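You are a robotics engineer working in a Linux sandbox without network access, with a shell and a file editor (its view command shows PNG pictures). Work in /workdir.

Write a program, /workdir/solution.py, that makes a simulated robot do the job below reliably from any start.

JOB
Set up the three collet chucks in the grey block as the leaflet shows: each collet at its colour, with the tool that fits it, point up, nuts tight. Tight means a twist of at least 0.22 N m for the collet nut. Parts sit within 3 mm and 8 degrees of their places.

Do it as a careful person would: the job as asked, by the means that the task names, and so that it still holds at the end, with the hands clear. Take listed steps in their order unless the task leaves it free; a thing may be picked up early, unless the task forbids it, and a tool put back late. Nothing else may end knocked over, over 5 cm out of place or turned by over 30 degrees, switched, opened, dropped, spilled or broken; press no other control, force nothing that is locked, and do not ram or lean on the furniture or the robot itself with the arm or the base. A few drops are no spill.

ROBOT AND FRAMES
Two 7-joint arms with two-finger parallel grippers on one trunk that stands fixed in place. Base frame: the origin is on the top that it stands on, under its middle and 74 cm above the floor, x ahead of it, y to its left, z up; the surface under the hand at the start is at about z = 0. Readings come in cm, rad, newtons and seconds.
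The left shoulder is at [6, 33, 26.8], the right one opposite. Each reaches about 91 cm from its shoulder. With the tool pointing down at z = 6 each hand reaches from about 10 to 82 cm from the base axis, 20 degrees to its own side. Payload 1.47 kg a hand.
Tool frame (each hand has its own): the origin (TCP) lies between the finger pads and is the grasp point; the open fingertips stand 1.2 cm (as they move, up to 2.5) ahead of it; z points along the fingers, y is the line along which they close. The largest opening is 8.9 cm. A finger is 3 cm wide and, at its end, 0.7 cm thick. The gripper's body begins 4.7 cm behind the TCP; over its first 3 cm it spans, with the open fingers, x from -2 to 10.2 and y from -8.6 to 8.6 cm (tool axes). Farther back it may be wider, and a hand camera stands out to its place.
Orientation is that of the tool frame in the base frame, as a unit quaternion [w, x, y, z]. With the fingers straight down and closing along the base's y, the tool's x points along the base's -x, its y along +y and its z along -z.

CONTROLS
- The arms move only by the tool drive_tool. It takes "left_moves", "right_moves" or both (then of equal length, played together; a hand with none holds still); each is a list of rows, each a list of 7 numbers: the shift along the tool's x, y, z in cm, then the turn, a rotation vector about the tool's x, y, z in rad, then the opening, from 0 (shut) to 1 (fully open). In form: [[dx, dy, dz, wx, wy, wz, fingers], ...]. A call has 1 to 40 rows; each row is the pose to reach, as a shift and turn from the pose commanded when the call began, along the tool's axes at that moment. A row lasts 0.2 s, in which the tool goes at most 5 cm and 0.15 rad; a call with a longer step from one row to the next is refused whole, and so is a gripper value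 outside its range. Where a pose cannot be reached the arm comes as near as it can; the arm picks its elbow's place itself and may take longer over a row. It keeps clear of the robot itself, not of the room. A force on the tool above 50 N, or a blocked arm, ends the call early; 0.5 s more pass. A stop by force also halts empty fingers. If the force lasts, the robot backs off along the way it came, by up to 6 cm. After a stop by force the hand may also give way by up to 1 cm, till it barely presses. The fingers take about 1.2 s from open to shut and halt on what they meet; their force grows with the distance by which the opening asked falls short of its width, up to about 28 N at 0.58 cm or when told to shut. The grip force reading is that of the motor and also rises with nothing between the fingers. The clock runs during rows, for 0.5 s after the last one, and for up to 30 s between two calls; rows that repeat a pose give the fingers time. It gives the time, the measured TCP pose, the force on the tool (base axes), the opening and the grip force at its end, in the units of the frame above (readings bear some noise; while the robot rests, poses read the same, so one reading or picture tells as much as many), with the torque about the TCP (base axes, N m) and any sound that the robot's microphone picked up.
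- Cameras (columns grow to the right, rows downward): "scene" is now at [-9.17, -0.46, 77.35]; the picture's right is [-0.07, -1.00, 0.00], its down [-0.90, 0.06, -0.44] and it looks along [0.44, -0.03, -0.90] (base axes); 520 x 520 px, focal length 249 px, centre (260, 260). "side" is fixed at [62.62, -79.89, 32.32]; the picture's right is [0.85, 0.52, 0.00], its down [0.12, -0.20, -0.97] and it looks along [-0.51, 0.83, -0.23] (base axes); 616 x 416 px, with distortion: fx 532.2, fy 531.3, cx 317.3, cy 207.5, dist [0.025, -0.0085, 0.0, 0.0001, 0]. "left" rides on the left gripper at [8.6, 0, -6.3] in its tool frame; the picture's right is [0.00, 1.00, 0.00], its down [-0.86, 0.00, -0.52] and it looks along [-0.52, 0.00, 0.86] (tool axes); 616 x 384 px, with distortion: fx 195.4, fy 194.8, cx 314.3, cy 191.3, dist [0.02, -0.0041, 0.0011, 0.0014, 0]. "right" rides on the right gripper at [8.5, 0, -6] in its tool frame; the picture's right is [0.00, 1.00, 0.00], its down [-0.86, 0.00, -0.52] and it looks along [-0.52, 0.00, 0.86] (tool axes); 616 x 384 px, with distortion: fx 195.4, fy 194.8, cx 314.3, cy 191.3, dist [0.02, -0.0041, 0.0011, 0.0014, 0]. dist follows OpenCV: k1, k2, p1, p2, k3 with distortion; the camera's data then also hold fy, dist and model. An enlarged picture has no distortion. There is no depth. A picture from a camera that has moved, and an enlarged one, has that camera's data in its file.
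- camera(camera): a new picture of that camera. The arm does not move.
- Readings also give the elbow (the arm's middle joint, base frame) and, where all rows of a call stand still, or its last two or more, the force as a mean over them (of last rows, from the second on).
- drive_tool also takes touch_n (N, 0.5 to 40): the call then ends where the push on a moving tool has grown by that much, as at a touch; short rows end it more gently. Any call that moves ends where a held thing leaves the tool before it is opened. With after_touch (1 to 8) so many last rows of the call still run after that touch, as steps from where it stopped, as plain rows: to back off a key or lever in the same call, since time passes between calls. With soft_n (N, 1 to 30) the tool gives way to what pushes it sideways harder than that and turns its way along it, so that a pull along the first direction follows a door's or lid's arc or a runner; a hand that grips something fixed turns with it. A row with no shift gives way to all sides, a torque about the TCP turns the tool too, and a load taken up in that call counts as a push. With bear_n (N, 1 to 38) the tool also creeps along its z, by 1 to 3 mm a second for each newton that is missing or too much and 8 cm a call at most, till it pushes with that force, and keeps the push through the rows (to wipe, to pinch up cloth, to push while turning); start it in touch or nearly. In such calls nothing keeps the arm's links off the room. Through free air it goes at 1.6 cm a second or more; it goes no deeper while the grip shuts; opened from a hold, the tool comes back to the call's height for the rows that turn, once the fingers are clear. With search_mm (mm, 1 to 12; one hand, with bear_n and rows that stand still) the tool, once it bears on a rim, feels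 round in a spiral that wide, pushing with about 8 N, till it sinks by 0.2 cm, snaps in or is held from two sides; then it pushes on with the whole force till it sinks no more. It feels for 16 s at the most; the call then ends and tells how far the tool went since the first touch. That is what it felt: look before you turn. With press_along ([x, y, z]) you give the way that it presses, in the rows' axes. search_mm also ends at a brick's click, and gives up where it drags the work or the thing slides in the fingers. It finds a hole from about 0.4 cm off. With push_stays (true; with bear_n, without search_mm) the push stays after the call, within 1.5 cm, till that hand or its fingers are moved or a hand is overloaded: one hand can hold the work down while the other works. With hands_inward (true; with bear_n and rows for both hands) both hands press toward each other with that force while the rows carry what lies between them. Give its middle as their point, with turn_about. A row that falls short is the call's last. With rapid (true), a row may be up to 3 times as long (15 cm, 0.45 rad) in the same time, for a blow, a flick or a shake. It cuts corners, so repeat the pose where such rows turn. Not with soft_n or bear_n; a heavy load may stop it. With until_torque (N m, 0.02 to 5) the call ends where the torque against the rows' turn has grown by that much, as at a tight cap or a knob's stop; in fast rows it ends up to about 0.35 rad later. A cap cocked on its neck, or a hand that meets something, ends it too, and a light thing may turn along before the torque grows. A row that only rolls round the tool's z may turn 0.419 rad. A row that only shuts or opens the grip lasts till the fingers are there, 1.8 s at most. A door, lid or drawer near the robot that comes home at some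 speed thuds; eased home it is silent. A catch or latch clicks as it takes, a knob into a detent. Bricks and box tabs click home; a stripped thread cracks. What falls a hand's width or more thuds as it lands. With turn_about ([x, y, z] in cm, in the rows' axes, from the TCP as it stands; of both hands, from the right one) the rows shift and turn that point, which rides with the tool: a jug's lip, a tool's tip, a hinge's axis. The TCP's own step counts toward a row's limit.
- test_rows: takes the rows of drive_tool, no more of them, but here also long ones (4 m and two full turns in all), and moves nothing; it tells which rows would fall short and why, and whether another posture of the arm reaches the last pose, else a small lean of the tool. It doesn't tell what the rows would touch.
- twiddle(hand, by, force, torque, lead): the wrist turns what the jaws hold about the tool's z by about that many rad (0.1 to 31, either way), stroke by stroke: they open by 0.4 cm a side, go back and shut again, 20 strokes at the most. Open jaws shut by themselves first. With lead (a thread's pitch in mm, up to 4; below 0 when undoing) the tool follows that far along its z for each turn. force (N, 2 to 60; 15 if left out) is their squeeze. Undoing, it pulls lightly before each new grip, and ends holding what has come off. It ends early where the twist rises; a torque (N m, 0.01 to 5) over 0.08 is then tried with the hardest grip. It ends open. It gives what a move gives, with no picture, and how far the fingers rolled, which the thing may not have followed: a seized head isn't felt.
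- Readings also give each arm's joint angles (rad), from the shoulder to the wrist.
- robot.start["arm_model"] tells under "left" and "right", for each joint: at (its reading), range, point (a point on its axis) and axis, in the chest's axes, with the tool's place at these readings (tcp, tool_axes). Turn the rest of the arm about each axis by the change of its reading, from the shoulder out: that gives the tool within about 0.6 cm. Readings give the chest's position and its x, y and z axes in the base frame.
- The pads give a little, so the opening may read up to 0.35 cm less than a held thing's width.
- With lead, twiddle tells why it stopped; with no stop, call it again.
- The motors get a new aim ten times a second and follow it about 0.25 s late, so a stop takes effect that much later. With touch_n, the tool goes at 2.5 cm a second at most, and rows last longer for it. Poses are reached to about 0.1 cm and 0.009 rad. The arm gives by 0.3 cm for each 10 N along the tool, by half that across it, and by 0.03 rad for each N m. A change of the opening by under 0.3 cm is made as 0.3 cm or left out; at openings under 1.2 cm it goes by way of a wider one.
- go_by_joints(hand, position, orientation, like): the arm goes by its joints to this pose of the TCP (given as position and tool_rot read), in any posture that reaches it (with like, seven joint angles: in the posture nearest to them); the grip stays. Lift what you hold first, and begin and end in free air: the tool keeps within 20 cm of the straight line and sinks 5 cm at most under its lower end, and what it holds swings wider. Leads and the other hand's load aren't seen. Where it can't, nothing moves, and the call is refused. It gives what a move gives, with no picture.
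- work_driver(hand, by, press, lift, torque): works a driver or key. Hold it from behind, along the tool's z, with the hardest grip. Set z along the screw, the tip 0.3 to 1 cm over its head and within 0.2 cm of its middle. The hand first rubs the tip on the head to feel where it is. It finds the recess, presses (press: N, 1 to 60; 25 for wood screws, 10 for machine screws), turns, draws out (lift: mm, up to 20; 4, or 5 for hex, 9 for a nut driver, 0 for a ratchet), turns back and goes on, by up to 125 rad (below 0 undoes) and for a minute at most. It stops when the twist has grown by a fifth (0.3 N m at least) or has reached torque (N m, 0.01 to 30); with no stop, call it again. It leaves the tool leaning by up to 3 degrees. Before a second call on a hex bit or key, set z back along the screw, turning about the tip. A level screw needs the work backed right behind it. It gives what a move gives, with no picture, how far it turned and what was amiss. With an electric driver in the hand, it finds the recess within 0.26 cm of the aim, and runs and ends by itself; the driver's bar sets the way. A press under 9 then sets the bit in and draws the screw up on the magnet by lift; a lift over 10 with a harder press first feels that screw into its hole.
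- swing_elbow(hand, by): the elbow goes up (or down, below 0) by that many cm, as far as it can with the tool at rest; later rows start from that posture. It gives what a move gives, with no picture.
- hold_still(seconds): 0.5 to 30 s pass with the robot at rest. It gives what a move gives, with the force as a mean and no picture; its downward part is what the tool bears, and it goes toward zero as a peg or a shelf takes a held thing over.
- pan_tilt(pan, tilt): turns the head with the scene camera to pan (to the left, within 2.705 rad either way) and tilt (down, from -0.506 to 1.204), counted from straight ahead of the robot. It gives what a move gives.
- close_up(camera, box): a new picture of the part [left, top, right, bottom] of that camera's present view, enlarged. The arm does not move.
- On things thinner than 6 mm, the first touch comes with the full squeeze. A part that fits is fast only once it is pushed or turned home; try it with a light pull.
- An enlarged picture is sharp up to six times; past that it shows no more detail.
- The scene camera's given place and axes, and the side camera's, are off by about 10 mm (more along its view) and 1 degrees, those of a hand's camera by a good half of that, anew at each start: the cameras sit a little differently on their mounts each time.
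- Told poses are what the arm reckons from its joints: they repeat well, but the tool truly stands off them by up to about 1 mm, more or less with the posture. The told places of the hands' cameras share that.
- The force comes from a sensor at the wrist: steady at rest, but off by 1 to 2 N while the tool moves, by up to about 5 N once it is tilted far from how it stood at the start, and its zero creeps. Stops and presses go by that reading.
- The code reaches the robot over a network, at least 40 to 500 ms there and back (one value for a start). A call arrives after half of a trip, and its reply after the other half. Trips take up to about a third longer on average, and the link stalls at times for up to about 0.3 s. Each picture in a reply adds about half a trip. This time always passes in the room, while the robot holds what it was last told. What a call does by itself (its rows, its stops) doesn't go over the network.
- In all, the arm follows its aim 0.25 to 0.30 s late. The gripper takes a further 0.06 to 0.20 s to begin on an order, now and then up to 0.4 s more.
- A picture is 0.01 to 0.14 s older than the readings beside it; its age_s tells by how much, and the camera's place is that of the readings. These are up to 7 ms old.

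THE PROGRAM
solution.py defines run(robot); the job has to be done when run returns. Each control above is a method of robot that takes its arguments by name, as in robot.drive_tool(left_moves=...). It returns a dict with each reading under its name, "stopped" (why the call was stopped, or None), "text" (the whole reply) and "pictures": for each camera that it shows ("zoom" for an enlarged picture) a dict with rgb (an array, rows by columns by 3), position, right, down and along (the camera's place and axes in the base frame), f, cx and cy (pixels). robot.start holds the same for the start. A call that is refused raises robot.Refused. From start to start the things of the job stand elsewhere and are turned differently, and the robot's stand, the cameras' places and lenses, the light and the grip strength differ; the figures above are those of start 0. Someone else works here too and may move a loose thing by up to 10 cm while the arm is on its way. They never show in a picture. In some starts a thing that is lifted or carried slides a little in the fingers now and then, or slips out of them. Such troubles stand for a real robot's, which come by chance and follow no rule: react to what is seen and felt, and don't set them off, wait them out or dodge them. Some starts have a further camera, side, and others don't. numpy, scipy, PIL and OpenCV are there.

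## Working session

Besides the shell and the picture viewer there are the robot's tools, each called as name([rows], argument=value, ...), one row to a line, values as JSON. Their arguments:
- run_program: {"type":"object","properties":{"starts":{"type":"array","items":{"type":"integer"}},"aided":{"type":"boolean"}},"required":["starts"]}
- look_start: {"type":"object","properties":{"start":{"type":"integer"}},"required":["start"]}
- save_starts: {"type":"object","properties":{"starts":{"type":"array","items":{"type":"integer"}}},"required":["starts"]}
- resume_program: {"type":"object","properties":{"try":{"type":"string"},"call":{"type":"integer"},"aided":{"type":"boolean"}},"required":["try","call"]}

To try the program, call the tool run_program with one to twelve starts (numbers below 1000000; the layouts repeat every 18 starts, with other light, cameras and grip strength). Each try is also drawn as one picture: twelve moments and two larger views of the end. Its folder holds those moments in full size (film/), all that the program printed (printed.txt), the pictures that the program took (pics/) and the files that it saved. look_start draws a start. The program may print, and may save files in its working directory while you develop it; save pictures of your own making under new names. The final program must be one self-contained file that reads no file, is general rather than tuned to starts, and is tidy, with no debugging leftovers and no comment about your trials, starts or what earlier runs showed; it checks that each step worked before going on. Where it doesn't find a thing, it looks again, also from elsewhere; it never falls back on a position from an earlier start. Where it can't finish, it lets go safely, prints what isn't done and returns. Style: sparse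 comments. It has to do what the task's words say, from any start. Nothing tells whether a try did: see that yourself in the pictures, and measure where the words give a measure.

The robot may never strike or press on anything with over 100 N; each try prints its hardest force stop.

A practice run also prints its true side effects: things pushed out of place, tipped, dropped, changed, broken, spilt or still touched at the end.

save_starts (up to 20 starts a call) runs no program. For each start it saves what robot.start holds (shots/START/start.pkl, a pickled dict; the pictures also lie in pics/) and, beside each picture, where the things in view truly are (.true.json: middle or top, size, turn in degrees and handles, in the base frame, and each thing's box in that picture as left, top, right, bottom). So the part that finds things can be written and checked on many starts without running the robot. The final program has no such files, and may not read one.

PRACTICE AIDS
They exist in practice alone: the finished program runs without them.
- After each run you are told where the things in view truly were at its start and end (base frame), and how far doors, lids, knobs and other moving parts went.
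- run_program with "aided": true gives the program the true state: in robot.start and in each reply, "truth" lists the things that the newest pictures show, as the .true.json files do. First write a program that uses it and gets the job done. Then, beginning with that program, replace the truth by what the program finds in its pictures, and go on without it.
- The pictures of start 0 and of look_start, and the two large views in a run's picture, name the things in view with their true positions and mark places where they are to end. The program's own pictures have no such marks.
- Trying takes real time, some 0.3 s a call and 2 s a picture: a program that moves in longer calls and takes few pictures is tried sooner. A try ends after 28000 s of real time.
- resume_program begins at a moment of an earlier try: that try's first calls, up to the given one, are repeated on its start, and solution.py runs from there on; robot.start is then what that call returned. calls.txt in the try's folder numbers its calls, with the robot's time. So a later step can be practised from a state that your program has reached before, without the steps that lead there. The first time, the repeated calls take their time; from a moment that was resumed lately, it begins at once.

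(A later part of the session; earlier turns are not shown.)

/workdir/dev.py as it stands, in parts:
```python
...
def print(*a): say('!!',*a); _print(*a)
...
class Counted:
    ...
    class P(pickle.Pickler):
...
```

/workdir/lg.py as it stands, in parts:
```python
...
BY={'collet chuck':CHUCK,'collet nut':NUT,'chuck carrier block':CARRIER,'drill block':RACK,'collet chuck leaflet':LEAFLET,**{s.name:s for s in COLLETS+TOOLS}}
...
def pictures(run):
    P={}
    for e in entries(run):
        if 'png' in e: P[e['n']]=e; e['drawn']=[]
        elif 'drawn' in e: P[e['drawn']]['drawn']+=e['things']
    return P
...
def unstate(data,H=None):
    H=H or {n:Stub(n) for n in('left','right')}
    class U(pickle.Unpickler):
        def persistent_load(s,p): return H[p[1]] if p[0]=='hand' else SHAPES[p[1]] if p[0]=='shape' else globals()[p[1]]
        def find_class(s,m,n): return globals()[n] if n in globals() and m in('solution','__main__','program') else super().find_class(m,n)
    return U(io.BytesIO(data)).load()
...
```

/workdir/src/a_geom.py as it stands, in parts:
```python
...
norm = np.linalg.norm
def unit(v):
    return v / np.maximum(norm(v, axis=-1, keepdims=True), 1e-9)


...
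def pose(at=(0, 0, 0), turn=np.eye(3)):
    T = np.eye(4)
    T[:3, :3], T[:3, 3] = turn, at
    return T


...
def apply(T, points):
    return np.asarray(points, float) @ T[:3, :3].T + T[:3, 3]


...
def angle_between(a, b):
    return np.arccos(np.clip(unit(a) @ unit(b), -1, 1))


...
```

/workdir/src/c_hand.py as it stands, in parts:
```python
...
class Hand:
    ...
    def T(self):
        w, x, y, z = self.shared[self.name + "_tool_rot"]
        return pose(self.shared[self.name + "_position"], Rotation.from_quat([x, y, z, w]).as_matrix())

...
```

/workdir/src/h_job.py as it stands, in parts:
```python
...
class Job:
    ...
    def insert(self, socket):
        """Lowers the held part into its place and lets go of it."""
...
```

View /workdir/v/a.png

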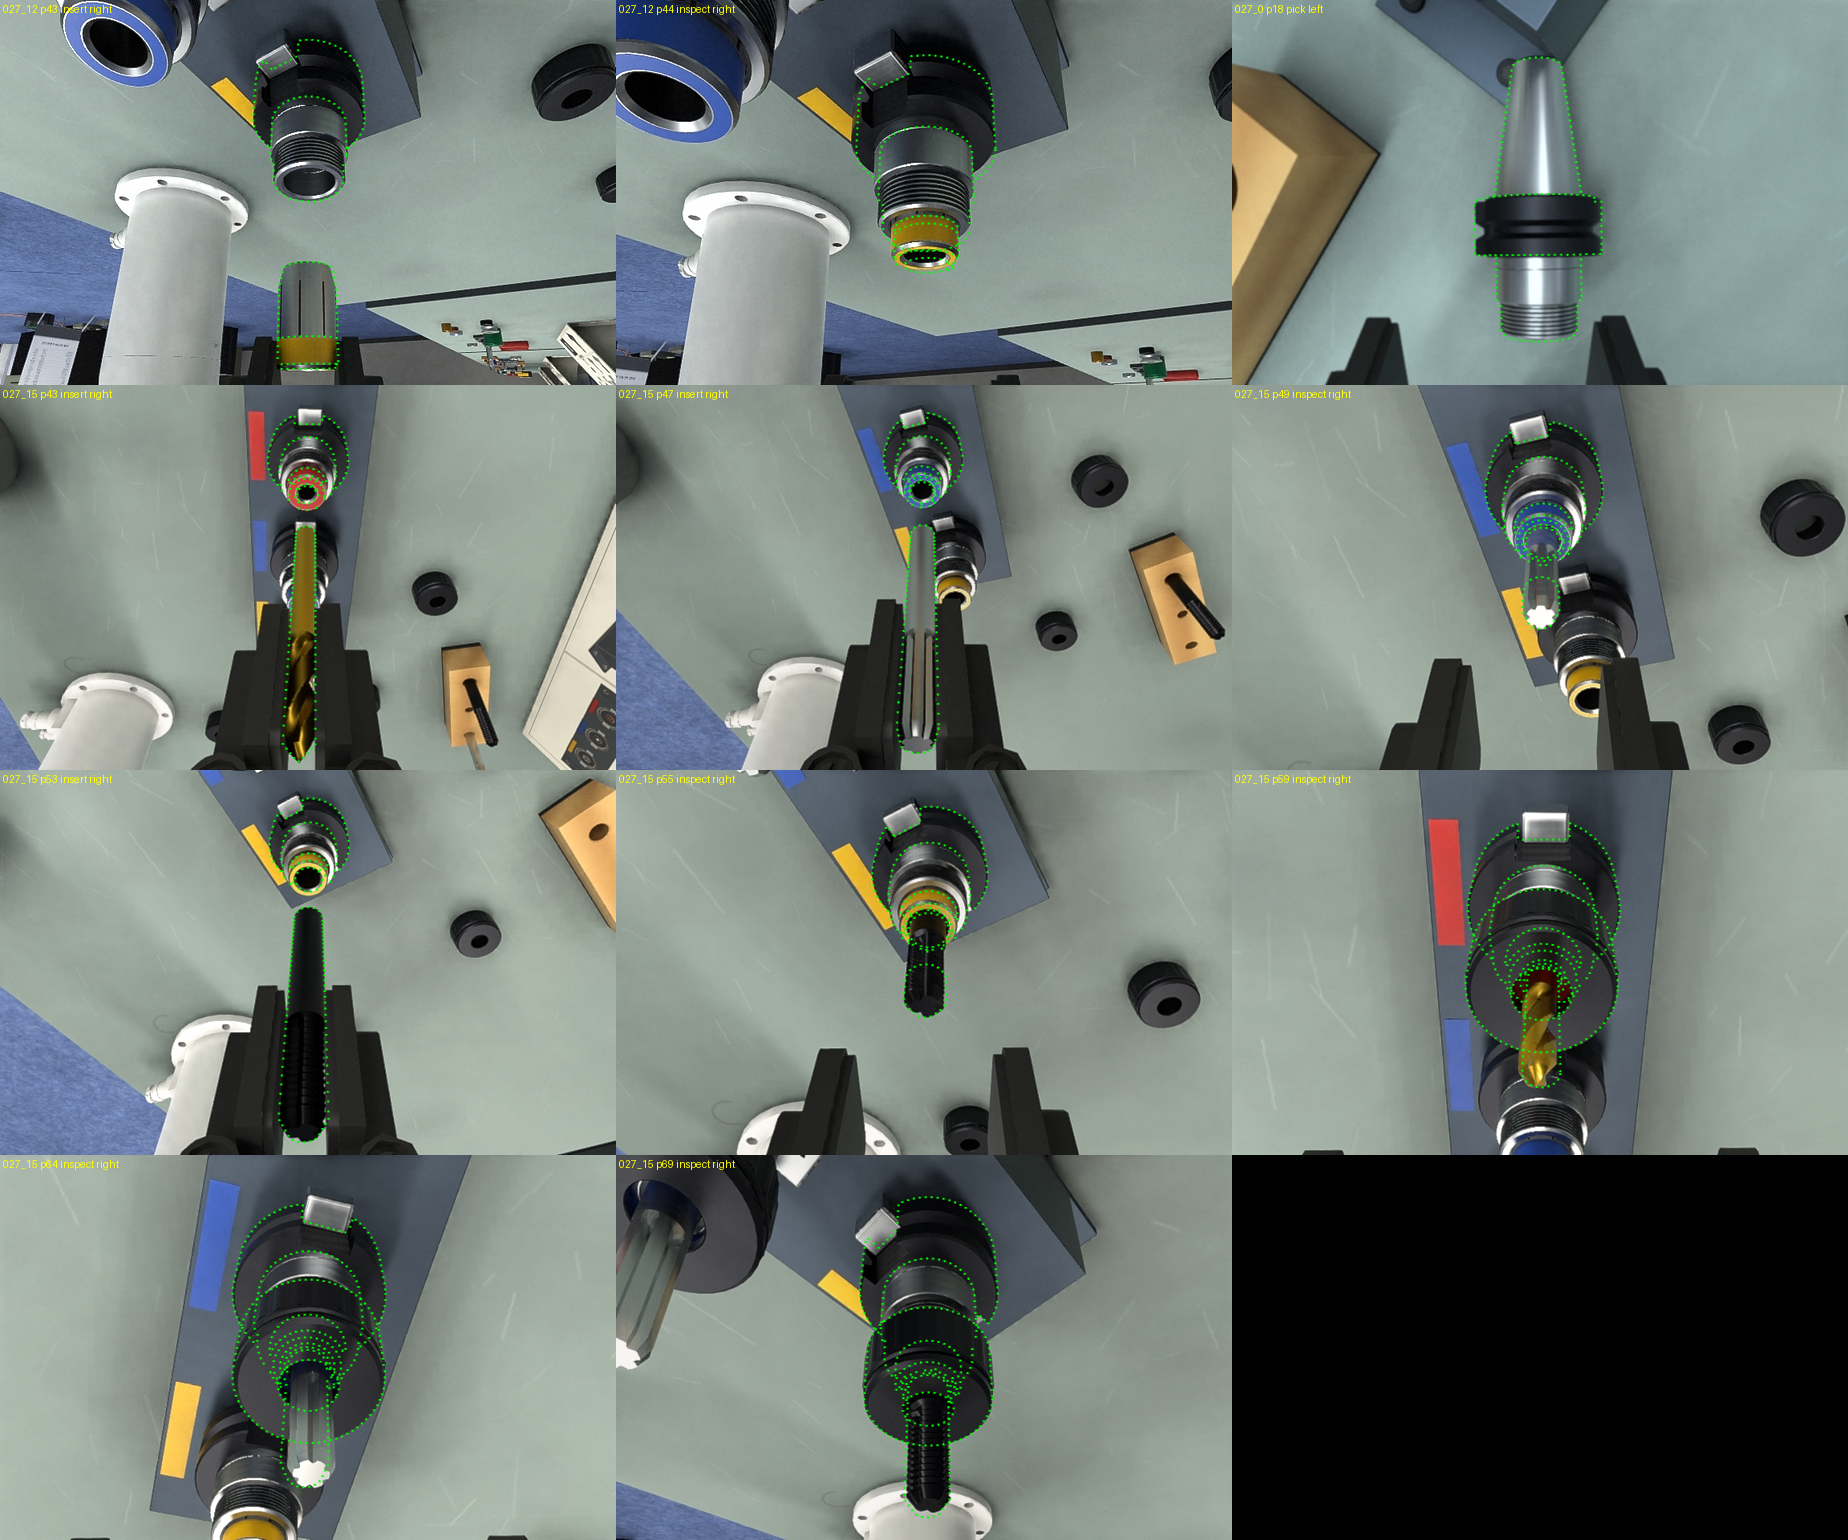

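```bash
cd /workdir; sed -n '/===== fill red 1/,$p' runs/027_start15/say.txt | grep -v "observe\|=====" | cut -c1-185 | awk 'NR<=9 || NR>=25' | head -60; grep -B6 -A3 "left the tool" runs/027_start13/say.txt | cut -c1-150 | head -14
```

```text
[123 p25 242s] go approach left [ 17.  -16.4   4.7] yaw 120 pitch 0 cost 2.0
[124 p26 243s]  refine grey block sup 0.90 [26.98 -4.91 -0.  ] spin 0.2
[126 p27 248s]  refine red collet sup 0.76 [ 17.37 -16.36   0.  ] spin 0.0
[132 p27 258s] go insert left [27.   2.6 12.6] yaw 135 pitch 0 cost 0.0
[133 p28 259s]  fit red collet sup 0.93 foot [26.98  2.71 13.59] d [-0.16  0.    0.1 ] deg [-0.1 -1.6 -0. ]
[133 p28 259s]  fit stack sup 0.79 foot [27.01  2.58 -0.  ] d [-0.04  0.    0.  ] deg [0.  0.  1.3]
[135 p28 266s]  feel False tcp [27.03  2.53 12.75] foot [27.05  2.53  7.91] F [-0.3  0.   0.2] w 1.96
[138 p29 269s]  fit stack sup 0.77 foot [26.98  2.55 -0.  ] d [-0.03 -0.03  0.  ] deg [0.  0.  0.4]
[138 p29 269s]  fit red collet sup 0.93 foot [27.02  2.54  7.86] d [ 0.04 -0.01  0.01] deg [ 0.  0. -0.]
[176 p33 316s] REFUSED go_by_joints {'hand': 'right', 'position': [16.11578991517281, -23.330817539189763, 16.012208429332162], 'orientation': [0.10355339059327373, 0.603553390593274, 0
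[177 p33 316s] TEST right hand would fall short: row 1 (row 1: the arm would meet the robot's body; short by 1.8 cm and 0.087 rad; another posture of the arm reaches the last pose)
[179 p33 317s] REFUSED go_by_joints {'hand': 'right', 'position': [16.11578991517281, -23.330817539189763, 16.012208429332162], 'orientation': [0.10355339059327373, 0.603553390593274, 0
[181 p33 318s] REFUSED go_by_joints {'hand': 'right', 'position': [16.401896318957384, -23.449326691919126, 16.012208429332162], 'orientation': [0.033782664431261836, 0.9576621969425485
[183 p33 319s] REFUSED go_by_joints {'hand': 'right', 'position': [16.427306188426574, -23.51067154340977, 16.012208429332162], 'orientation': [0.017037086855465858, 0.9829629131445341,
[185 p33 319s] REFUSED go_by_joints {'hand': 'right', 'position': [16.401896318957384, -23.449326691919126, 16.012208429332162], 'orientation': [0.033782664431261836, 0.9576621969425485
[187 p33 320s] REFUSED go_by_joints {'hand': 'right', 'position': [16.30879703569721, -23.356227408658953, 16.012208429332162], 'orientation': [0.06526309611002577, 0.858616436401261, 0
[189 p33 320s] REFUSED go_by_joints {'hand': 'right', 'position': [16.427306188426574, -23.51067154340977, 16.012208429332162], 'orientation': [0.017037086855465858, 0.9829629131445341,
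[191 p33 320s] REFUSED go_by_joints {'hand': 'right', 'position': [16.30879703569721, -23.356227408658953, 16.012208429332162], 'orientation': [0.06526309611002577, 0.858616436401261, 0
[193 p33 321s] REFUSED go_by_joints {'hand': 'right', 'position': [16.435973021704733, -23.576502677926648, 16.012208429332162], 'orientation': [-7.992424175358916e-18, 0.99144486137381
[194 p33 321s] TEST right hand would fall short: row 1 (row 1: the arm would meet the robot's body; short by 1.4 cm and 0.07 rad; another posture of the arm reaches the last pose)
[195 p33 321s] REFUSED go_by_joints {'hand': 'right', 'position': [16.11578991517281, -23.330817539189763, 16.012208429332162], 'orientation': [0.10355339059327373, 0.603553390593274, 0
[196 p33 322s] TEST right hand would fall short: row 1 (row 1: the arm would meet the robot's body; short by 1.4 cm and 0.07 rad; another posture of the arm reaches the last pose)
[197 p33 322s] REFUSED go_by_joints {'hand': 'right', 'position': [16.11578991517281, -23.330817539189763, 16.012208429332162], 'orientation': [0.10355339059327373, 0.603553390593274, 0
[199 p33 322s] REFUSED go_by_joints {'hand': 'right', 'position': [16.427306188426574, -23.642333812443525, 16.012208429332162], 'orientation': [-0.017037086855465875, 0.982962913144534
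[203 p33 327s] go approach right [ 16.4 -23.6   5. ] yaw 165 pitch -15 cost 2.4
[206 p35 333s]  refine yellow collet sup 0.81 [ 16.14 -23.64   0.  ] spin 0.0
[212 p35 346s] go insert right [ 26.8 -12.6  12.9] yaw 30 pitch -15 cost 0.0
[213 p36 348s]  fit yellow collet sup 0.87 foot [ 27.52 -12.22  13.28] d [-0.33 -0.04  0.49] deg [ 0.2  4.1 -0.1]
[213 p36 348s]  fit stack sup 0.86 foot [ 27.05 -12.48  -0.  ] d [ 0.01 -0.04  0.  ] deg [0.  0.  0.9]
[215 p36 353s]  feel False tcp [ 26.09 -12.99  15.28] foot [ 27.03 -12.43   9.92] F [0.1 0.4 0.4] w 1.96
[219 p36 358s] go insert right [ 26.1 -13.   13.2] yaw 31 pitch -19 cost 0.0
[220 p37 359s]  fit yellow collet sup 0.85 foot [ 26.9  -12.58  13.75] d [ 0.08 -0.   -0.05] deg [-0.   1.7 -0. ]
[220 p37 359s]  fit stack sup 0.86 foot [ 27.   -12.47  -0.  ] d [-0.05  0.01  0.  ] deg [ 0.  0. -0.]
[222 p37 364s]  feel False tcp [ 26.06 -12.96  15.25] foot [ 27.09 -12.41   9.95] F [0.7 0.7 0.4] w 1.96
[226 p37 369s] go insert right [ 26.  -13.   13.2] yaw 31 pitch -21 cost 0.0
[227 p38 370s]  fit yellow collet sup 0.83 foot [ 26.9  -12.56  13.75] d [ 0.1  -0.01 -0.07] deg [ 0.1  1.8 -0.1]
[227 p38 370s]  fit stack sup 0.84 foot [ 27.06 -12.47  -0.  ] d [ 0.06 -0.01  0.  ] deg [0. 0. 0.]
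[229 p38 375s]  feel False tcp [ 25.99 -13.09  15.21] foot [ 27.02 -12.48   9.97] F [ 0.5  0.6 -0.4] w 1.96
[233 p38 380s] go insert right [ 25.9 -12.8  13.1] yaw 16 pitch -23 cost 0.0
[234 p39 381s]  fit yellow collet sup 0.74 foot [ 26.57 -12.59  14.11] d [ 0.32  0.02 -0.51] deg [ 0.2 -3.4 -0. ]
[234 p39 381s]  fit stack sup 0.84 foot [ 27.01 -12.47  -0.  ] d [-0.04  0.01  0.  ] deg [ 0.   0.  -0.2]
[236 p39 389s]  feel False tcp [ 26.57 -12.59  13.02] foot [ 26.98 -12.49   8.09] F [0.  0.  0.6] w 1.96
[239 p40 392s]  fit stack sup 0.83 foot [ 27.06 -12.46  -0.  ] d [0.05 0.01 0.  ] deg [ 0.   0.  -0.1]
[239 p40 392s]  fit yellow collet sup 0.67 foot [ 27.06 -12.43   7.76] d [-0.    0.03 -0.09] deg [ 0.  0. -0.]
[246 p40 398s] go approach right [ 45.3 -27.5   8.5] yaw -135 pitch 0 cost 2.0
[249 p42 403s]  refine gold drill sup 0.62 [ 45.34 -27.46   0.5 ] spin 14.1
[255 p42 416s] go insert right [27.   2.5 14.5] yaw -87 pitch -0 cost 0.0
[256 p43 417s]  fit gold drill sup 0.96 foot [26.97  2.5  14.53] d [-0.09 -0.01  0.23] deg [-0.3  3.6  0. ]
[256 p43 417s]  fit stack sup 0.82 foot [26.95  2.61 -0.  ] d [-0.03  0.05  0.  ] deg [0.  0.  0.4]
[258 p43 422s]  feel False tcp [26.97  3.16 18.02] foot [26.98  2.59  9.87] F [ 0.5  0.5 -0.3] w 0.81
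[261 p44 425s]  fit stack sup 0.83 foot [26.98  2.6  -0.  ] d [ 0.04 -0.01  0.  ] deg [ 0.   0.  -0.8]
[261 p44 426s]  fit gold drill sup 0.68 foot [26.95  2.61  6.7 ] d [-0.03  0.01  0.1 ] deg [ 0.  0. -0.]
[263 p44 428s] TEST right hand would fall short: row 16, 17, 18, 19, 20 (row 16: joint 2, 7 at its end (1 is at the shoulder); short by 0.3 cm and 0.436 rad; another posture of the arm 
[267 p44 430s] go approach right [ 46.4 -32.1   8.5] yaw -135 pitch 0 cost 2.0
[270 p46 435s]  refine silver reamer sup 0.44 [ 46.63 -32.03   0.5 ] spin 14.1
[276 p46 447s] go insert right [27.1 -4.9 14.6] yaw -105 pitch 0 cost 0.0
[277 p47 447s]  fit silver reamer sup 0.93 foot [27.02 -5.14 14.63] d [-0.14 -0.02  0.1 ] deg [ 0.2 -1.1 -0. ]
[277 p47 447s]  fit stack sup 0.69 foot [27.02 -4.87 -0.  ] d [-0.05  0.12  0.  ] deg [0.  0.  0.3]
[279 p47 452s]  feel False tcp [27.1  -4.82 19.09] foot [27.11 -4.84 11.01] F [ 0.5  0.7 -0.4] w 1.01
[283 p47 457s] go insert right [27.  -4.8 14.7] yaw -104 pitch 1 cost 0.0
[300 p55 541s]  feel False tcp [26.71 -5.19 18.54] foot [26.92 -5.05  9.08] F [-0.2  0.4 -2.4] w 3.0
[304 p55 547s] go insert left [26.7 -5.2 10.1] yaw 46 pitch -1 cost 0.0
[305 p56 548s]  fit chuck sup 0.63 foot [26.71 -5.27 11.19] d [ 0.27 -0.    0.07] deg [ 0.1  3.  -0.6]
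[305 p56 548s]  fit grey block sup 0.93 foot [26.86 -5.02 -0.  ] d [-0.01  0.04  0.  ] deg [ 0.   0.  -0.1]
[307 p56 554s]  feel False tcp [26.54 -5.44 18.57] foot [26.83 -5.14  9.04] F [-0.2 -0.2 -2.4] w 3.0
[309 p56 557s] !! blue: the chuck does not go in at blue
[311 p56 561s] STOPPED drive_tool stopped in row 7 (left hand): the held thing left the tool; the commanded pose is now the measured one
[311 p56 561s] ['heard: thud']
[311 p56 561s] !! Stopped: the left hand was stopped on its way: stopped in row 7 (left hand): the held thing left the tool; the commanded pose is now
[313 p56 565s] !! Not done: red collet at red, gold drill at red, nut at red, chuck at blue, blue collet at blue, silver reamer at blue, nut at blue, 
[313 p56 565s] end
```

```bash
cd /workdir; cat > held.py <<'E'
from lg import *
def rows(run):
    for n,e in pictures(run).items():
        if not e['tag'].startswith('insert'): continue
        d,hs=unstate(e['state']); th=d['held']; prior=e['tool']@d['grip']; sh=th.shape
        c=[t for t in e['truth'] if BY.get(t['name']) is sh]
        if not c or not hs[e['tag'].split()[1]][5]: continue
        t=min(c,key=lambda t:norm(t['centre']-apply(prior,sh.middle)))
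        yield n,e,d,sh,prior,t
if __name__=='__main__':
  for run in sys.argv[1:]:
    last=None
    for n,e,d,sh,prior,t in rows(run):
        fitT=e['drawn'][0][1]; R=e['tool'][:3,:3]; P=pictures(run)
        first=not P[n-1]['tag'].startswith('insert')
        tilt=lambda T:np.degrees(angle_between(T[:3,2],Z))
        if first or 'all' in sys.argv: print(run,n,sh.name[:10],'true-prior',(t['centre']-apply(prior,sh.middle))@R,'true-fit',(t['centre']-apply(fitT,sh.middle))@R,'tilt true %s prior %.1f fit %.1f'%(t['tilt'],tilt(prior),tilt(fitT)),'pitch %.0f'%np.degrees(np.arcsin(R[2,0])))
E
python3 held.py 027_0 027_12 027_13 027_15 026_0 026_12 026_15 | cut -c1-150
```

```text
027_0 15 chuck true-prior [-0.11 -0.02 -0.02] true-fit [-0.03 -0.02 -0.1 ] tilt true 0 prior 0.2 fit 0.5 pitch 0
027_0 23 chuck true-prior [ 0.03 -0.01 -0.05] true-fit [ 0.21  0.02 -0.38] tilt true 0 prior 0.1 fit 4.4 pitch 15
027_0 61 chuck true-prior [-1.83  0.09  0.86] true-fit [-1.47  0.19  1.09] tilt true 38 prior 0.1 fit 0.9 pitch -40
027_12 9 chuck true-prior [ 0.21 -0.04 -0.05] true-fit [ 0.25 -0.04 -0.22] tilt true 0 prior 0.2 fit 0.3 pitch -0
027_12 31 chuck true-prior [ 0.01 -0.04  0.01] true-fit [ 0.03 -0.03  0.01] tilt true 0 prior 0.1 fit 0.6 pitch 0
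027_12 35 red collet true-prior [ 0.06  0.02 -0.09] true-fit [ 0.13  0.02 -0.14] tilt true 0 prior 0.2 fit 1.9 pitch 0
027_12 39 blue colle true-prior [ 0.12 -0.03 -0.07] true-fit [ 0.35 -0.02 -0.46] tilt true 0 prior 0.2 fit 4.0 pitch -30
027_12 43 yellow col true-prior [ 0.13  0.05 -0.13] true-fit [ 0.24  0.03 -0.36] tilt true 1 prior 0.3 fit 1.6 pitch -40
027_13 10 chuck true-prior [-0.09  0.04 -0.05] true-fit [ 0.03  0.04 -0.12] tilt true 0 prior 0.2 fit 0.9 pitch 0
027_13 31 chuck true-prior [-0.1  -0.02  0.  ] true-fit [ 0.14 -0.04 -0.36] tilt true 0 prior 0.1 fit 1.7 pitch -0
027_13 38 chuck true-prior [-0.05 -0.1  -0.05] true-fit [ 0.02 -0.08 -0.12] tilt true 0 prior 0.2 fit 0.7 pitch -0
027_13 45 chuck true-prior [-0.04 -0.09  0.03] true-fit [-0.01 -0.07 -0.07] tilt true 0 prior 0.4 fit 0.9 pitch 0
027_13 52 chuck true-prior [-0.14 -0.01 -0.02] true-fit [-0.04 -0.01 -0.09] tilt true 0 prior 0.1 fit 0.5 pitch -0
027_15 9 chuck true-prior [-0.04  0.04 -0.01] true-fit [ 0.14  0.04 -0.26] tilt true 0 prior 0.2 fit 1.1 pitch 0
027_15 13 chuck true-prior [-0.02  0.03 -0.04] true-fit [ 0.07  0.05 -0.1 ] tilt true 0 prior 0.2 fit 0.4 pitch 0
027_15 24 chuck true-prior [-0.09  0.06  0.  ] true-fit [ 0.03  0.05 -0.14] tilt true 0 prior 0.4 fit 0.6 pitch 0
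027_15 28 red collet true-prior [-0.14 -0.01  0.09] true-fit [-0.03 -0.   -0.01] tilt true 0 prior 0.3 fit 1.6 pitch 0
027_15 32 blue colle true-prior [-0.11  0.01 -0.01] true-fit [-0.02  0.03 -0.04] tilt true 1 prior 0.2 fit 1.3 pitch -0
027_15 36 yellow col true-prior [-0.01  0.01 -0.04] true-fit [ 0.44  0.04 -0.56] tilt true 1 prior 0.2 fit 4.0 pitch -15
027_15 43 gold drill true-prior [-0.01  0.    0.06] true-fit [ 0.36  0.03 -0.18] tilt true 0 prior 0.3 fit 3.4 pitch -0
027_15 47 silver rea true-prior [-0.1  -0.05  0.03] true-fit [-0.04 -0.04 -0.07] tilt true 0 prior 0.1 fit 1.1 pitch 0
027_15 52 black tap true-prior [-0.17 -0.01  0.03] true-fit [ 0.1  -0.   -0.18] tilt true 0 prior 0.3 fit 0.6 pitch 0
027_15 58 nut true-prior [-0.1   0.01 -0.05] true-fit [ 0.03  0.02 -0.12] tilt true 0 prior 0.1 fit 0.5 pitch 0
027_15 63 nut true-prior [-0.04  0.03 -0.  ] true-fit [ 0.05  0.03 -0.08] tilt true 0 prior 0.2 fit 0.6 pitch -0
027_15 68 nut true-prior [-0.03  0.02 -0.02] true-fit [ 0.01  0.02 -0.08] tilt true 0 prior 0.2 fit 0.8 pitch -30
026_0 16 chuck true-prior [-0.11  0.04 -0.08] true-fit [ 0.13  0.04 -0.39] tilt true 0 prior 0.4 fit 0.9 pitch -0
026_0 19 chuck true-prior [-0.05 -0.04 -0.07] true-fit [-0.01 -0.05 -0.1 ] tilt true 0 prior 0.3 fit 0.6 pitch 0
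026_0 22 chuck true-prior [-0.16 -0.02 -0.03] true-fit [ 0.   -0.02 -0.07] tilt true 2 prior 0.4 fit 1.7 pitch -0
026_0 25 chuck true-prior [-0.14 -0.   -0.03] true-fit [-0.03 -0.   -0.06] tilt true 2 prior 0.1 fit 1.0 pitch -0
026_0 28 chuck true-prior [-0.01 -0.09 -0.01] true-fit [ 0.07 -0.09 -0.06] tilt true 1 prior 0.1 fit 0.2 pitch 0
026_0 31 chuck true-prior [-0.1  -0.   -0.08] true-fit [ 0.04 -0.   -0.13] tilt true 1 prior 0.1 fit 0.2 pitch 0
026_0 34 chuck true-prior [-0.12 -0.03 -0.06] true-fit [-0.01 -0.04 -0.07] tilt true 1 prior 0.0 fit 0.6 pitch -0
026_0 37 chuck true-prior [-0.07 -0.    0.04] true-fit [ 0.05 -0.   -0.06] tilt true 1 prior 0.0 fit 0.8 pitch -0
026_12 9 chuck true-prior [ 0.04 -0.03 -0.02] true-fit [ 0.12 -0.03 -0.19] tilt true 0 prior 0.4 fit 0.1 pitch 0
026_12 12 chuck true-prior [ 0.05 -0.09 -0.19] true-fit [ 0.07 -0.09 -0.21] tilt true 0 prior 0.0 fit 0.7 pitch -0
026_12 15 chuck true-prior [ 0.13  0.   -0.2 ] true-fit [ 0.09  0.01 -0.2 ] tilt true 0 prior 0.2 fit 0.3 pitch 0
026_12 18 chuck true-prior [ 0.13 -0.04 -0.24] true-fit [ 0.23 -0.03 -0.4 ] tilt true 1 prior 0.1 fit 0.2 pitch 0
026_12 21 chuck true-prior [-0.   -0.06 -0.2 ] true-fit [ 0.17 -0.02 -0.39] tilt true 1 prior 0.2 fit 0.7 pitch 0
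026_12 24 chuck true-prior [ 0.04 -0.06 -0.22] true-fit [ 0.17 -0.04 -0.4 ] tilt true 0 prior 0.1 fit 0.2 pitch 0
026_12 27 chuck true-prior [ 0.02 -0.06 -0.1 ] true-fit [ 0.05 -0.05 -0.15] tilt true 1 prior 0.1 fit 1.4 pitch 0
026_12 30 chuck true-prior [ 0.06  0.07 -0.23] true-fit [ 0.05  0.06 -0.22] tilt true 0 prior 0.1 fit 0.3 pitch -0
026_15 9 chuck true-prior [-0.07 -0.05 -0.03] true-fit [ 0.06 -0.06 -0.09] tilt true 0 prior 0.3 fit 1.0 pitch 0
026_15 12 chuck true-prior [ 0.06 -0.04 -0.01] true-fit [ 0.1  -0.04 -0.07] tilt true 0 prior 0.1 fit 0.7 pitch 0
026_15 15 chuck true-prior [-0.03 -0.    0.02] true-fit [ 0.09 -0.   -0.05] tilt true 1 prior 0.1 fit 0.5 pitch 0
026_15 18 chuck true-prior [-0.04 -0.04  0.03] true-fit [ 0.1  -0.02 -0.07] tilt true 0 prior 0.3 fit 0.3 pitch 0
026_15 21 chuck true-prior [-0.06  0.04  0.  ] true-fit [ 0.09  0.05 -0.04] tilt true 2 prior 0.4 fit 1.7 pitch 0
026_15 24 chuck true-prior [-0.11 -0.04  0.  ] true-fit [ 0.03 -0.04 -0.07] tilt true 1 prior 0.1 fit 1.0 pitch -0
026_15 27 chuck true-prior [-0.08  0.01 -0.02] true-fit [ 0.08  0.01 -0.08] tilt true 2 prior 0.1 fit 1.1 pitch -0
026_15 30 chuck true-prior [-0.1   0.03 -0.04] true-fit [ 0.03  0.03 -0.1 ] tilt true 1 prior 0.0 fit 0.1 pitch -0
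```

```bash
cd /workdir; grep -E " p(59|60|61|62|63) " runs/027_start0/say.txt | grep -v "TEST\|REFUSED" | cut -c1-160 | head -20; python3 lg.py 027_0:60,61,62 cols=3
```

```text
[415 p59 663s]  refine grey block sup 0.90 [27.33 -5.05 -0.  ] spin -0.0
[415 p59 664s] observe eye [42. -0. 27.] missing []
[417 p60 667s]  refine chuck sup 0.79 [46.7  -4.6   0.89] spin 128.0
[423 p60 679s] go insert right [ 27.8 -12.5  10.4] yaw -180 pitch -40 cost 0.0
[424 p61 681s]  fit chuck sup 0.51 foot [ 26.9  -12.42  11.68] d [-0.38 -0.18 -0.21] deg [ 0.  -0.4 -1.4]
[424 p61 681s]  fit grey block sup 0.80 foot [27.11 -4.91 -0.  ] d [0.09 0.12 0.  ] deg [0. 0. 0.]
[426 p61 691s]  feel False tcp [ 28.06 -12.47  11.17] foot [ 27.18 -12.48   1.82] F [-0.1 -0.2 -3.2] w 3.0
[428 p61 695s]  feel False tcp [ 27.88 -12.45  11.  ] foot [ 26.99 -12.46   1.65] F [ 0.  -0.4 -2.6] w 3.0
[430 p61 701s]  feel False tcp [ 27.91 -12.48  11.  ] foot [ 27.04 -12.39   1.65] F [-0.2 -0.5 -2.9] w 3.0
[432 p61 707s]  feel False tcp [ 27.98 -12.27  11.04] foot [ 27.11 -12.33   1.69] F [-0.6  0.2 -3.1] w 3.0
[434 p61 712s]  feel False tcp [ 27.93 -12.56  10.98] foot [ 27.04 -12.44   1.63] F [-1.   0.2 -2.1] w 3.0
[436 p61 718s]  feel False tcp [ 28.03 -12.31  11.09] foot [ 27.2  -12.39   1.73] F [ 0.1 -0.4 -3.6] w 3.0
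[438 p61 724s]  feel False tcp [ 27.97 -12.6   11.  ] foot [ 27.09 -12.43   1.65] F [ 0.  -0.4 -3.2] w 3.0
[440 p61 729s]  feel False tcp [ 27.99 -12.43  11.04] foot [ 27.15 -12.4    1.68] F [-0.3 -0.4 -3.1] w 3.0
[443 p62 733s]  fit grey block sup 0.77 foot [27.03 -4.95 -0.  ] d [-0.08 -0.04  0.  ] deg [ 0.   0.  -0.3]
[443 p62 733s]  fit chuck sup 0.33 foot [ 27.01 -12.37   0.54] d [ 0.01  0.08 -0.08] deg [ 0.   0.  -5.4]
[443 p62 733s] !! yellow: the chuck did not stay in its place
[445 p62 735s] go look right [ 27.8 -12.2  36.7] yaw -150 pitch 0 cost 1.6
[447 p63 737s]  refine grey block sup 0.53 [27.17 -4.77 -0.  ] spin 0.2
[447 p63 738s] observe eye [36. -7. 44.] missing ['chuck']
```

View /workdir/v/a.png

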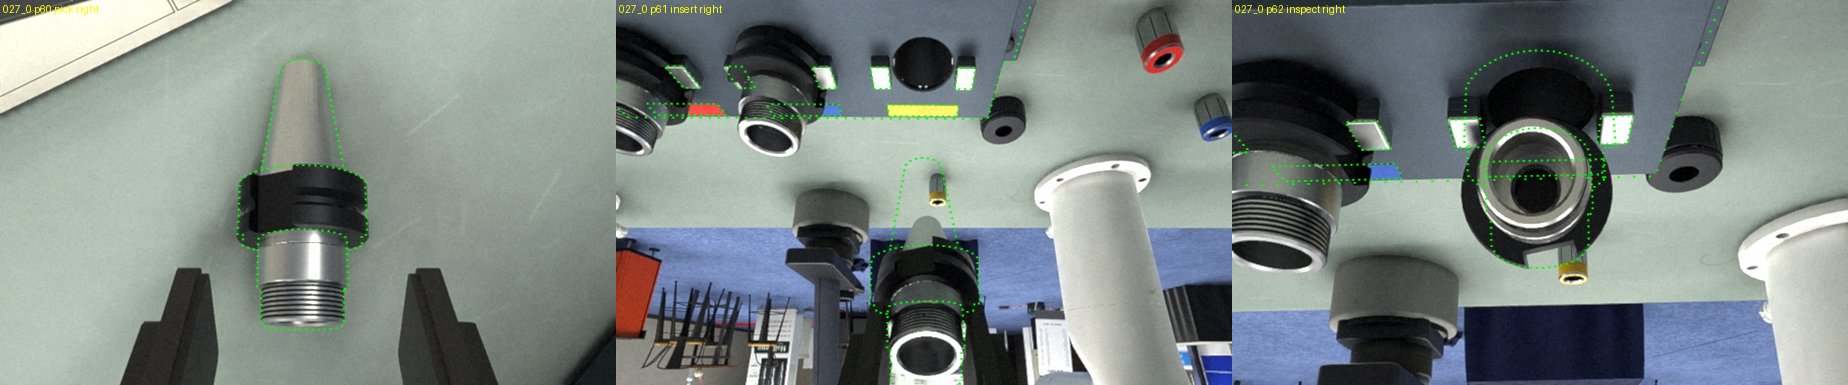

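```bash
cd /workdir; cat > /tmp/h.py <<'E'
import sys; sys.path.insert(0,'/workdir')
from held import *
out={}
for run in '027_0 027_12 027_13 027_15'.split():
    for n,e,d,sh,prior,t in rows(run):
        if t['tilt']>1 or angle_between(prior[:3,2],Z)>.02: continue
        fitT=e['drawn'][0][1]; eye=e['T'][:3,3]; across=e['tool'][:3,1]
        true=pose(np.array(t['centre'])-Z*sh.length/2)
        pts=np.outer((0,sh.length,sh.length/2),Z); rays=unit(apply(fitT,pts)-eye); ways=np.vstack([np.cross(across,rays[:2]),rays[2]])
        out.setdefault(sh.name.split()[-1],[]).append(np.r_[(ways*(apply(fitT,pts)-apply(true,pts))).sum(1),(ways*(apply(fitT,pts)-apply(prior,pts))).sum(1)])
for k,v in out.items(): print(k,len(v),'mean',np.mean(v,0),'sd',np.std(v,0))
E
python3 /tmp/h.py; grep twiddle runs/027_start15/say.txt | cut -c1-400;  sed -n '/===== fill red 3/,$p' runs/027_start15/say.txt | head -16 | cut -c1-150
```

```text
chuck 16 mean [ 0.12  0.04  0.16  0.08 -0.    0.14] sd [0.13 0.06 0.12 0.12 0.06 0.12]
collet 7 mean [-0.    0.07  0.27 -0.01  0.03  0.15] sd [0.04 0.03 0.28 0.06 0.08 0.39]
drill 1 mean [ 0.02 -0.12  0.39  0.05 -0.07  0.43] sd [0. 0. 0. 0. 0. 0.]
reamer 2 mean [ 0.04  0.1  -0.01 -0.05  0.06  0.06] sd [0.03 0.01 0.02 0.01 0.05 0.05]
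tap 3 mean [ 0.02  0.11  0.24 -0.03  0.01  0.13] sd [0.02 0.02 0.04 0.04 0.02 0.15]
nut 3 mean [ 0.05  0.06  0.09 -0.    0.01  0.11] sd [0.02 0.02 0.02 0.02 0.02 0.03]
[349 p60 620s] twiddle [26.99, 2.55, 12.58] 1.772 45] fingers rolled: 17.802 strokes: 7
[350 p60 650s] STOPPED twiddle the twist at the wrist rose to the torque asked for
[350 p60 650s] twiddle [27.03, 2.51, 12.54] -0.806 45] fingers rolled: 1.518 strokes: 4 stopped: the twist at the wrist rose to the torque asked for
[376 p65 781s] STOPPED twiddle the twist at the wrist rose to the torque asked for
[376 p65 781s] twiddle [27.03, -4.98, 12.55] -0.161 45] fingers rolled: 18.902 strokes: 8 stopped: the twist at the wrist rose to the torque asked for
[402 p70 896s] twiddle [27.01, -12.58, 12.52] 3.023 45] fingers rolled: 16.93 strokes: 6
[403 p70 923s] STOPPED twiddle the twist at the wrist rose to the torque asked for
[403 p70 923s] twiddle [27.04, -12.54, 12.47] 1.581 45] fingers rolled: 2.339 strokes: 3 stopped: the twist at the wrist rose to the torque asked for
[323 p55 513s] ===== fill red 3
[326 p55 516s] go approach right [ 39.2 -12.7   2.9] yaw -120 pitch 0 cost 2.3
[327 p56 517s]  refine grey block sup 0.68 [27.19 -4.97 -0.  ] spin -0.9
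[327 p56 517s] observe eye [44. -5. 20.] missing []
[329 p57 520s]  refine nut sup 0.92 [ 39.15 -12.76   0.  ] spin 0.0
[335 p57 531s] go insert right [27.   2.6 13. ] yaw -89 pitch 0 cost 0.0
[336 p58 532s]  fit nut sup 0.99 foot [26.98  2.48 18.85] d [-0.12 -0.01  0.08] deg [ 0.2  0.5 -0. ]
[336 p58 532s]  fit stack sup 0.86 foot [26.95  2.61 -0.  ] d [-0.03  0.01  0.  ] deg [ 0.  0. -0.]
[338 p58 541s]  feel False tcp [27.    2.72 13.  ] foot [26.98  2.57  9.99] F [0.2 0.6 0.5] w 3.67
[341 p59 545s]  fit stack sup 0.74 foot [27.    2.57 -0.  ] d [ 0.04 -0.03  0.  ] deg [ 0.   0.  -0.1]
[341 p59 545s]  fit nut sup 0.85 foot [26.97  2.72 10.13] d [-0.02  0.14  0.07] deg [ 0.  0. -0.]
[341 p59 545s] ===== tighten red 4
[346 p59 548s] go tighten right [27.   2.6 13. ] yaw -105 pitch 0 cost 0.0
[347 p60 548s]  fit stack sup 0.67 foot [26.97  2.67 -0.  ] d [-0.02  0.09  0.  ] deg [ 0.   0.  -0.2]
[349 p60 620s] twiddle [26.99, 2.55, 12.58] 1.772 45] fingers rolled: 17.802 strokes: 7
[350 p60 650s] STOPPED twiddle the twist at the wrist rose to the torque asked for
```

```bash
cd /workdir && ls && wc -l src/*.py && cat build.sh
```

```text
__pycache__
build.sh
cal.pkl
col.pkl
dbg.py
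dev.py
dev_old.py
ed.py
fake.py
fing.pkl
g1.py
g10.py
g11.py
g12.py
g13.py
g14.py
g15.py
g16.py
g2.py
g3.py
g4.py
g5.py
g6.py
g7.py
g8.py
g9.py
held.py
lg.py
logmont.py
lst.py
m0.py
m1.py
m1b.py
m2.py
m3.py
mont.py
mounts.pkl
off.py
only_survey.py
pics
ro.py
runs
shots
solution.py
src
start0
t1.py
t2.py
t3.py
v
x_base.py
  138 src/a_geom.py
   98 src/b_kin.py
  318 src/c_hand.py
  157 src/d_see.py
  126 src/e_shapes.py
  220 src/f_fit.py
  195 src/g_world.py
  492 src/h_job.py
 1744 total
#!/bin/bash
# build.sh [extra files...] -> solution.py
cd /workdir; cat src/*.py "$@" > solution.py; python3 -m py_compile solution.py && wc -l solution.py
```

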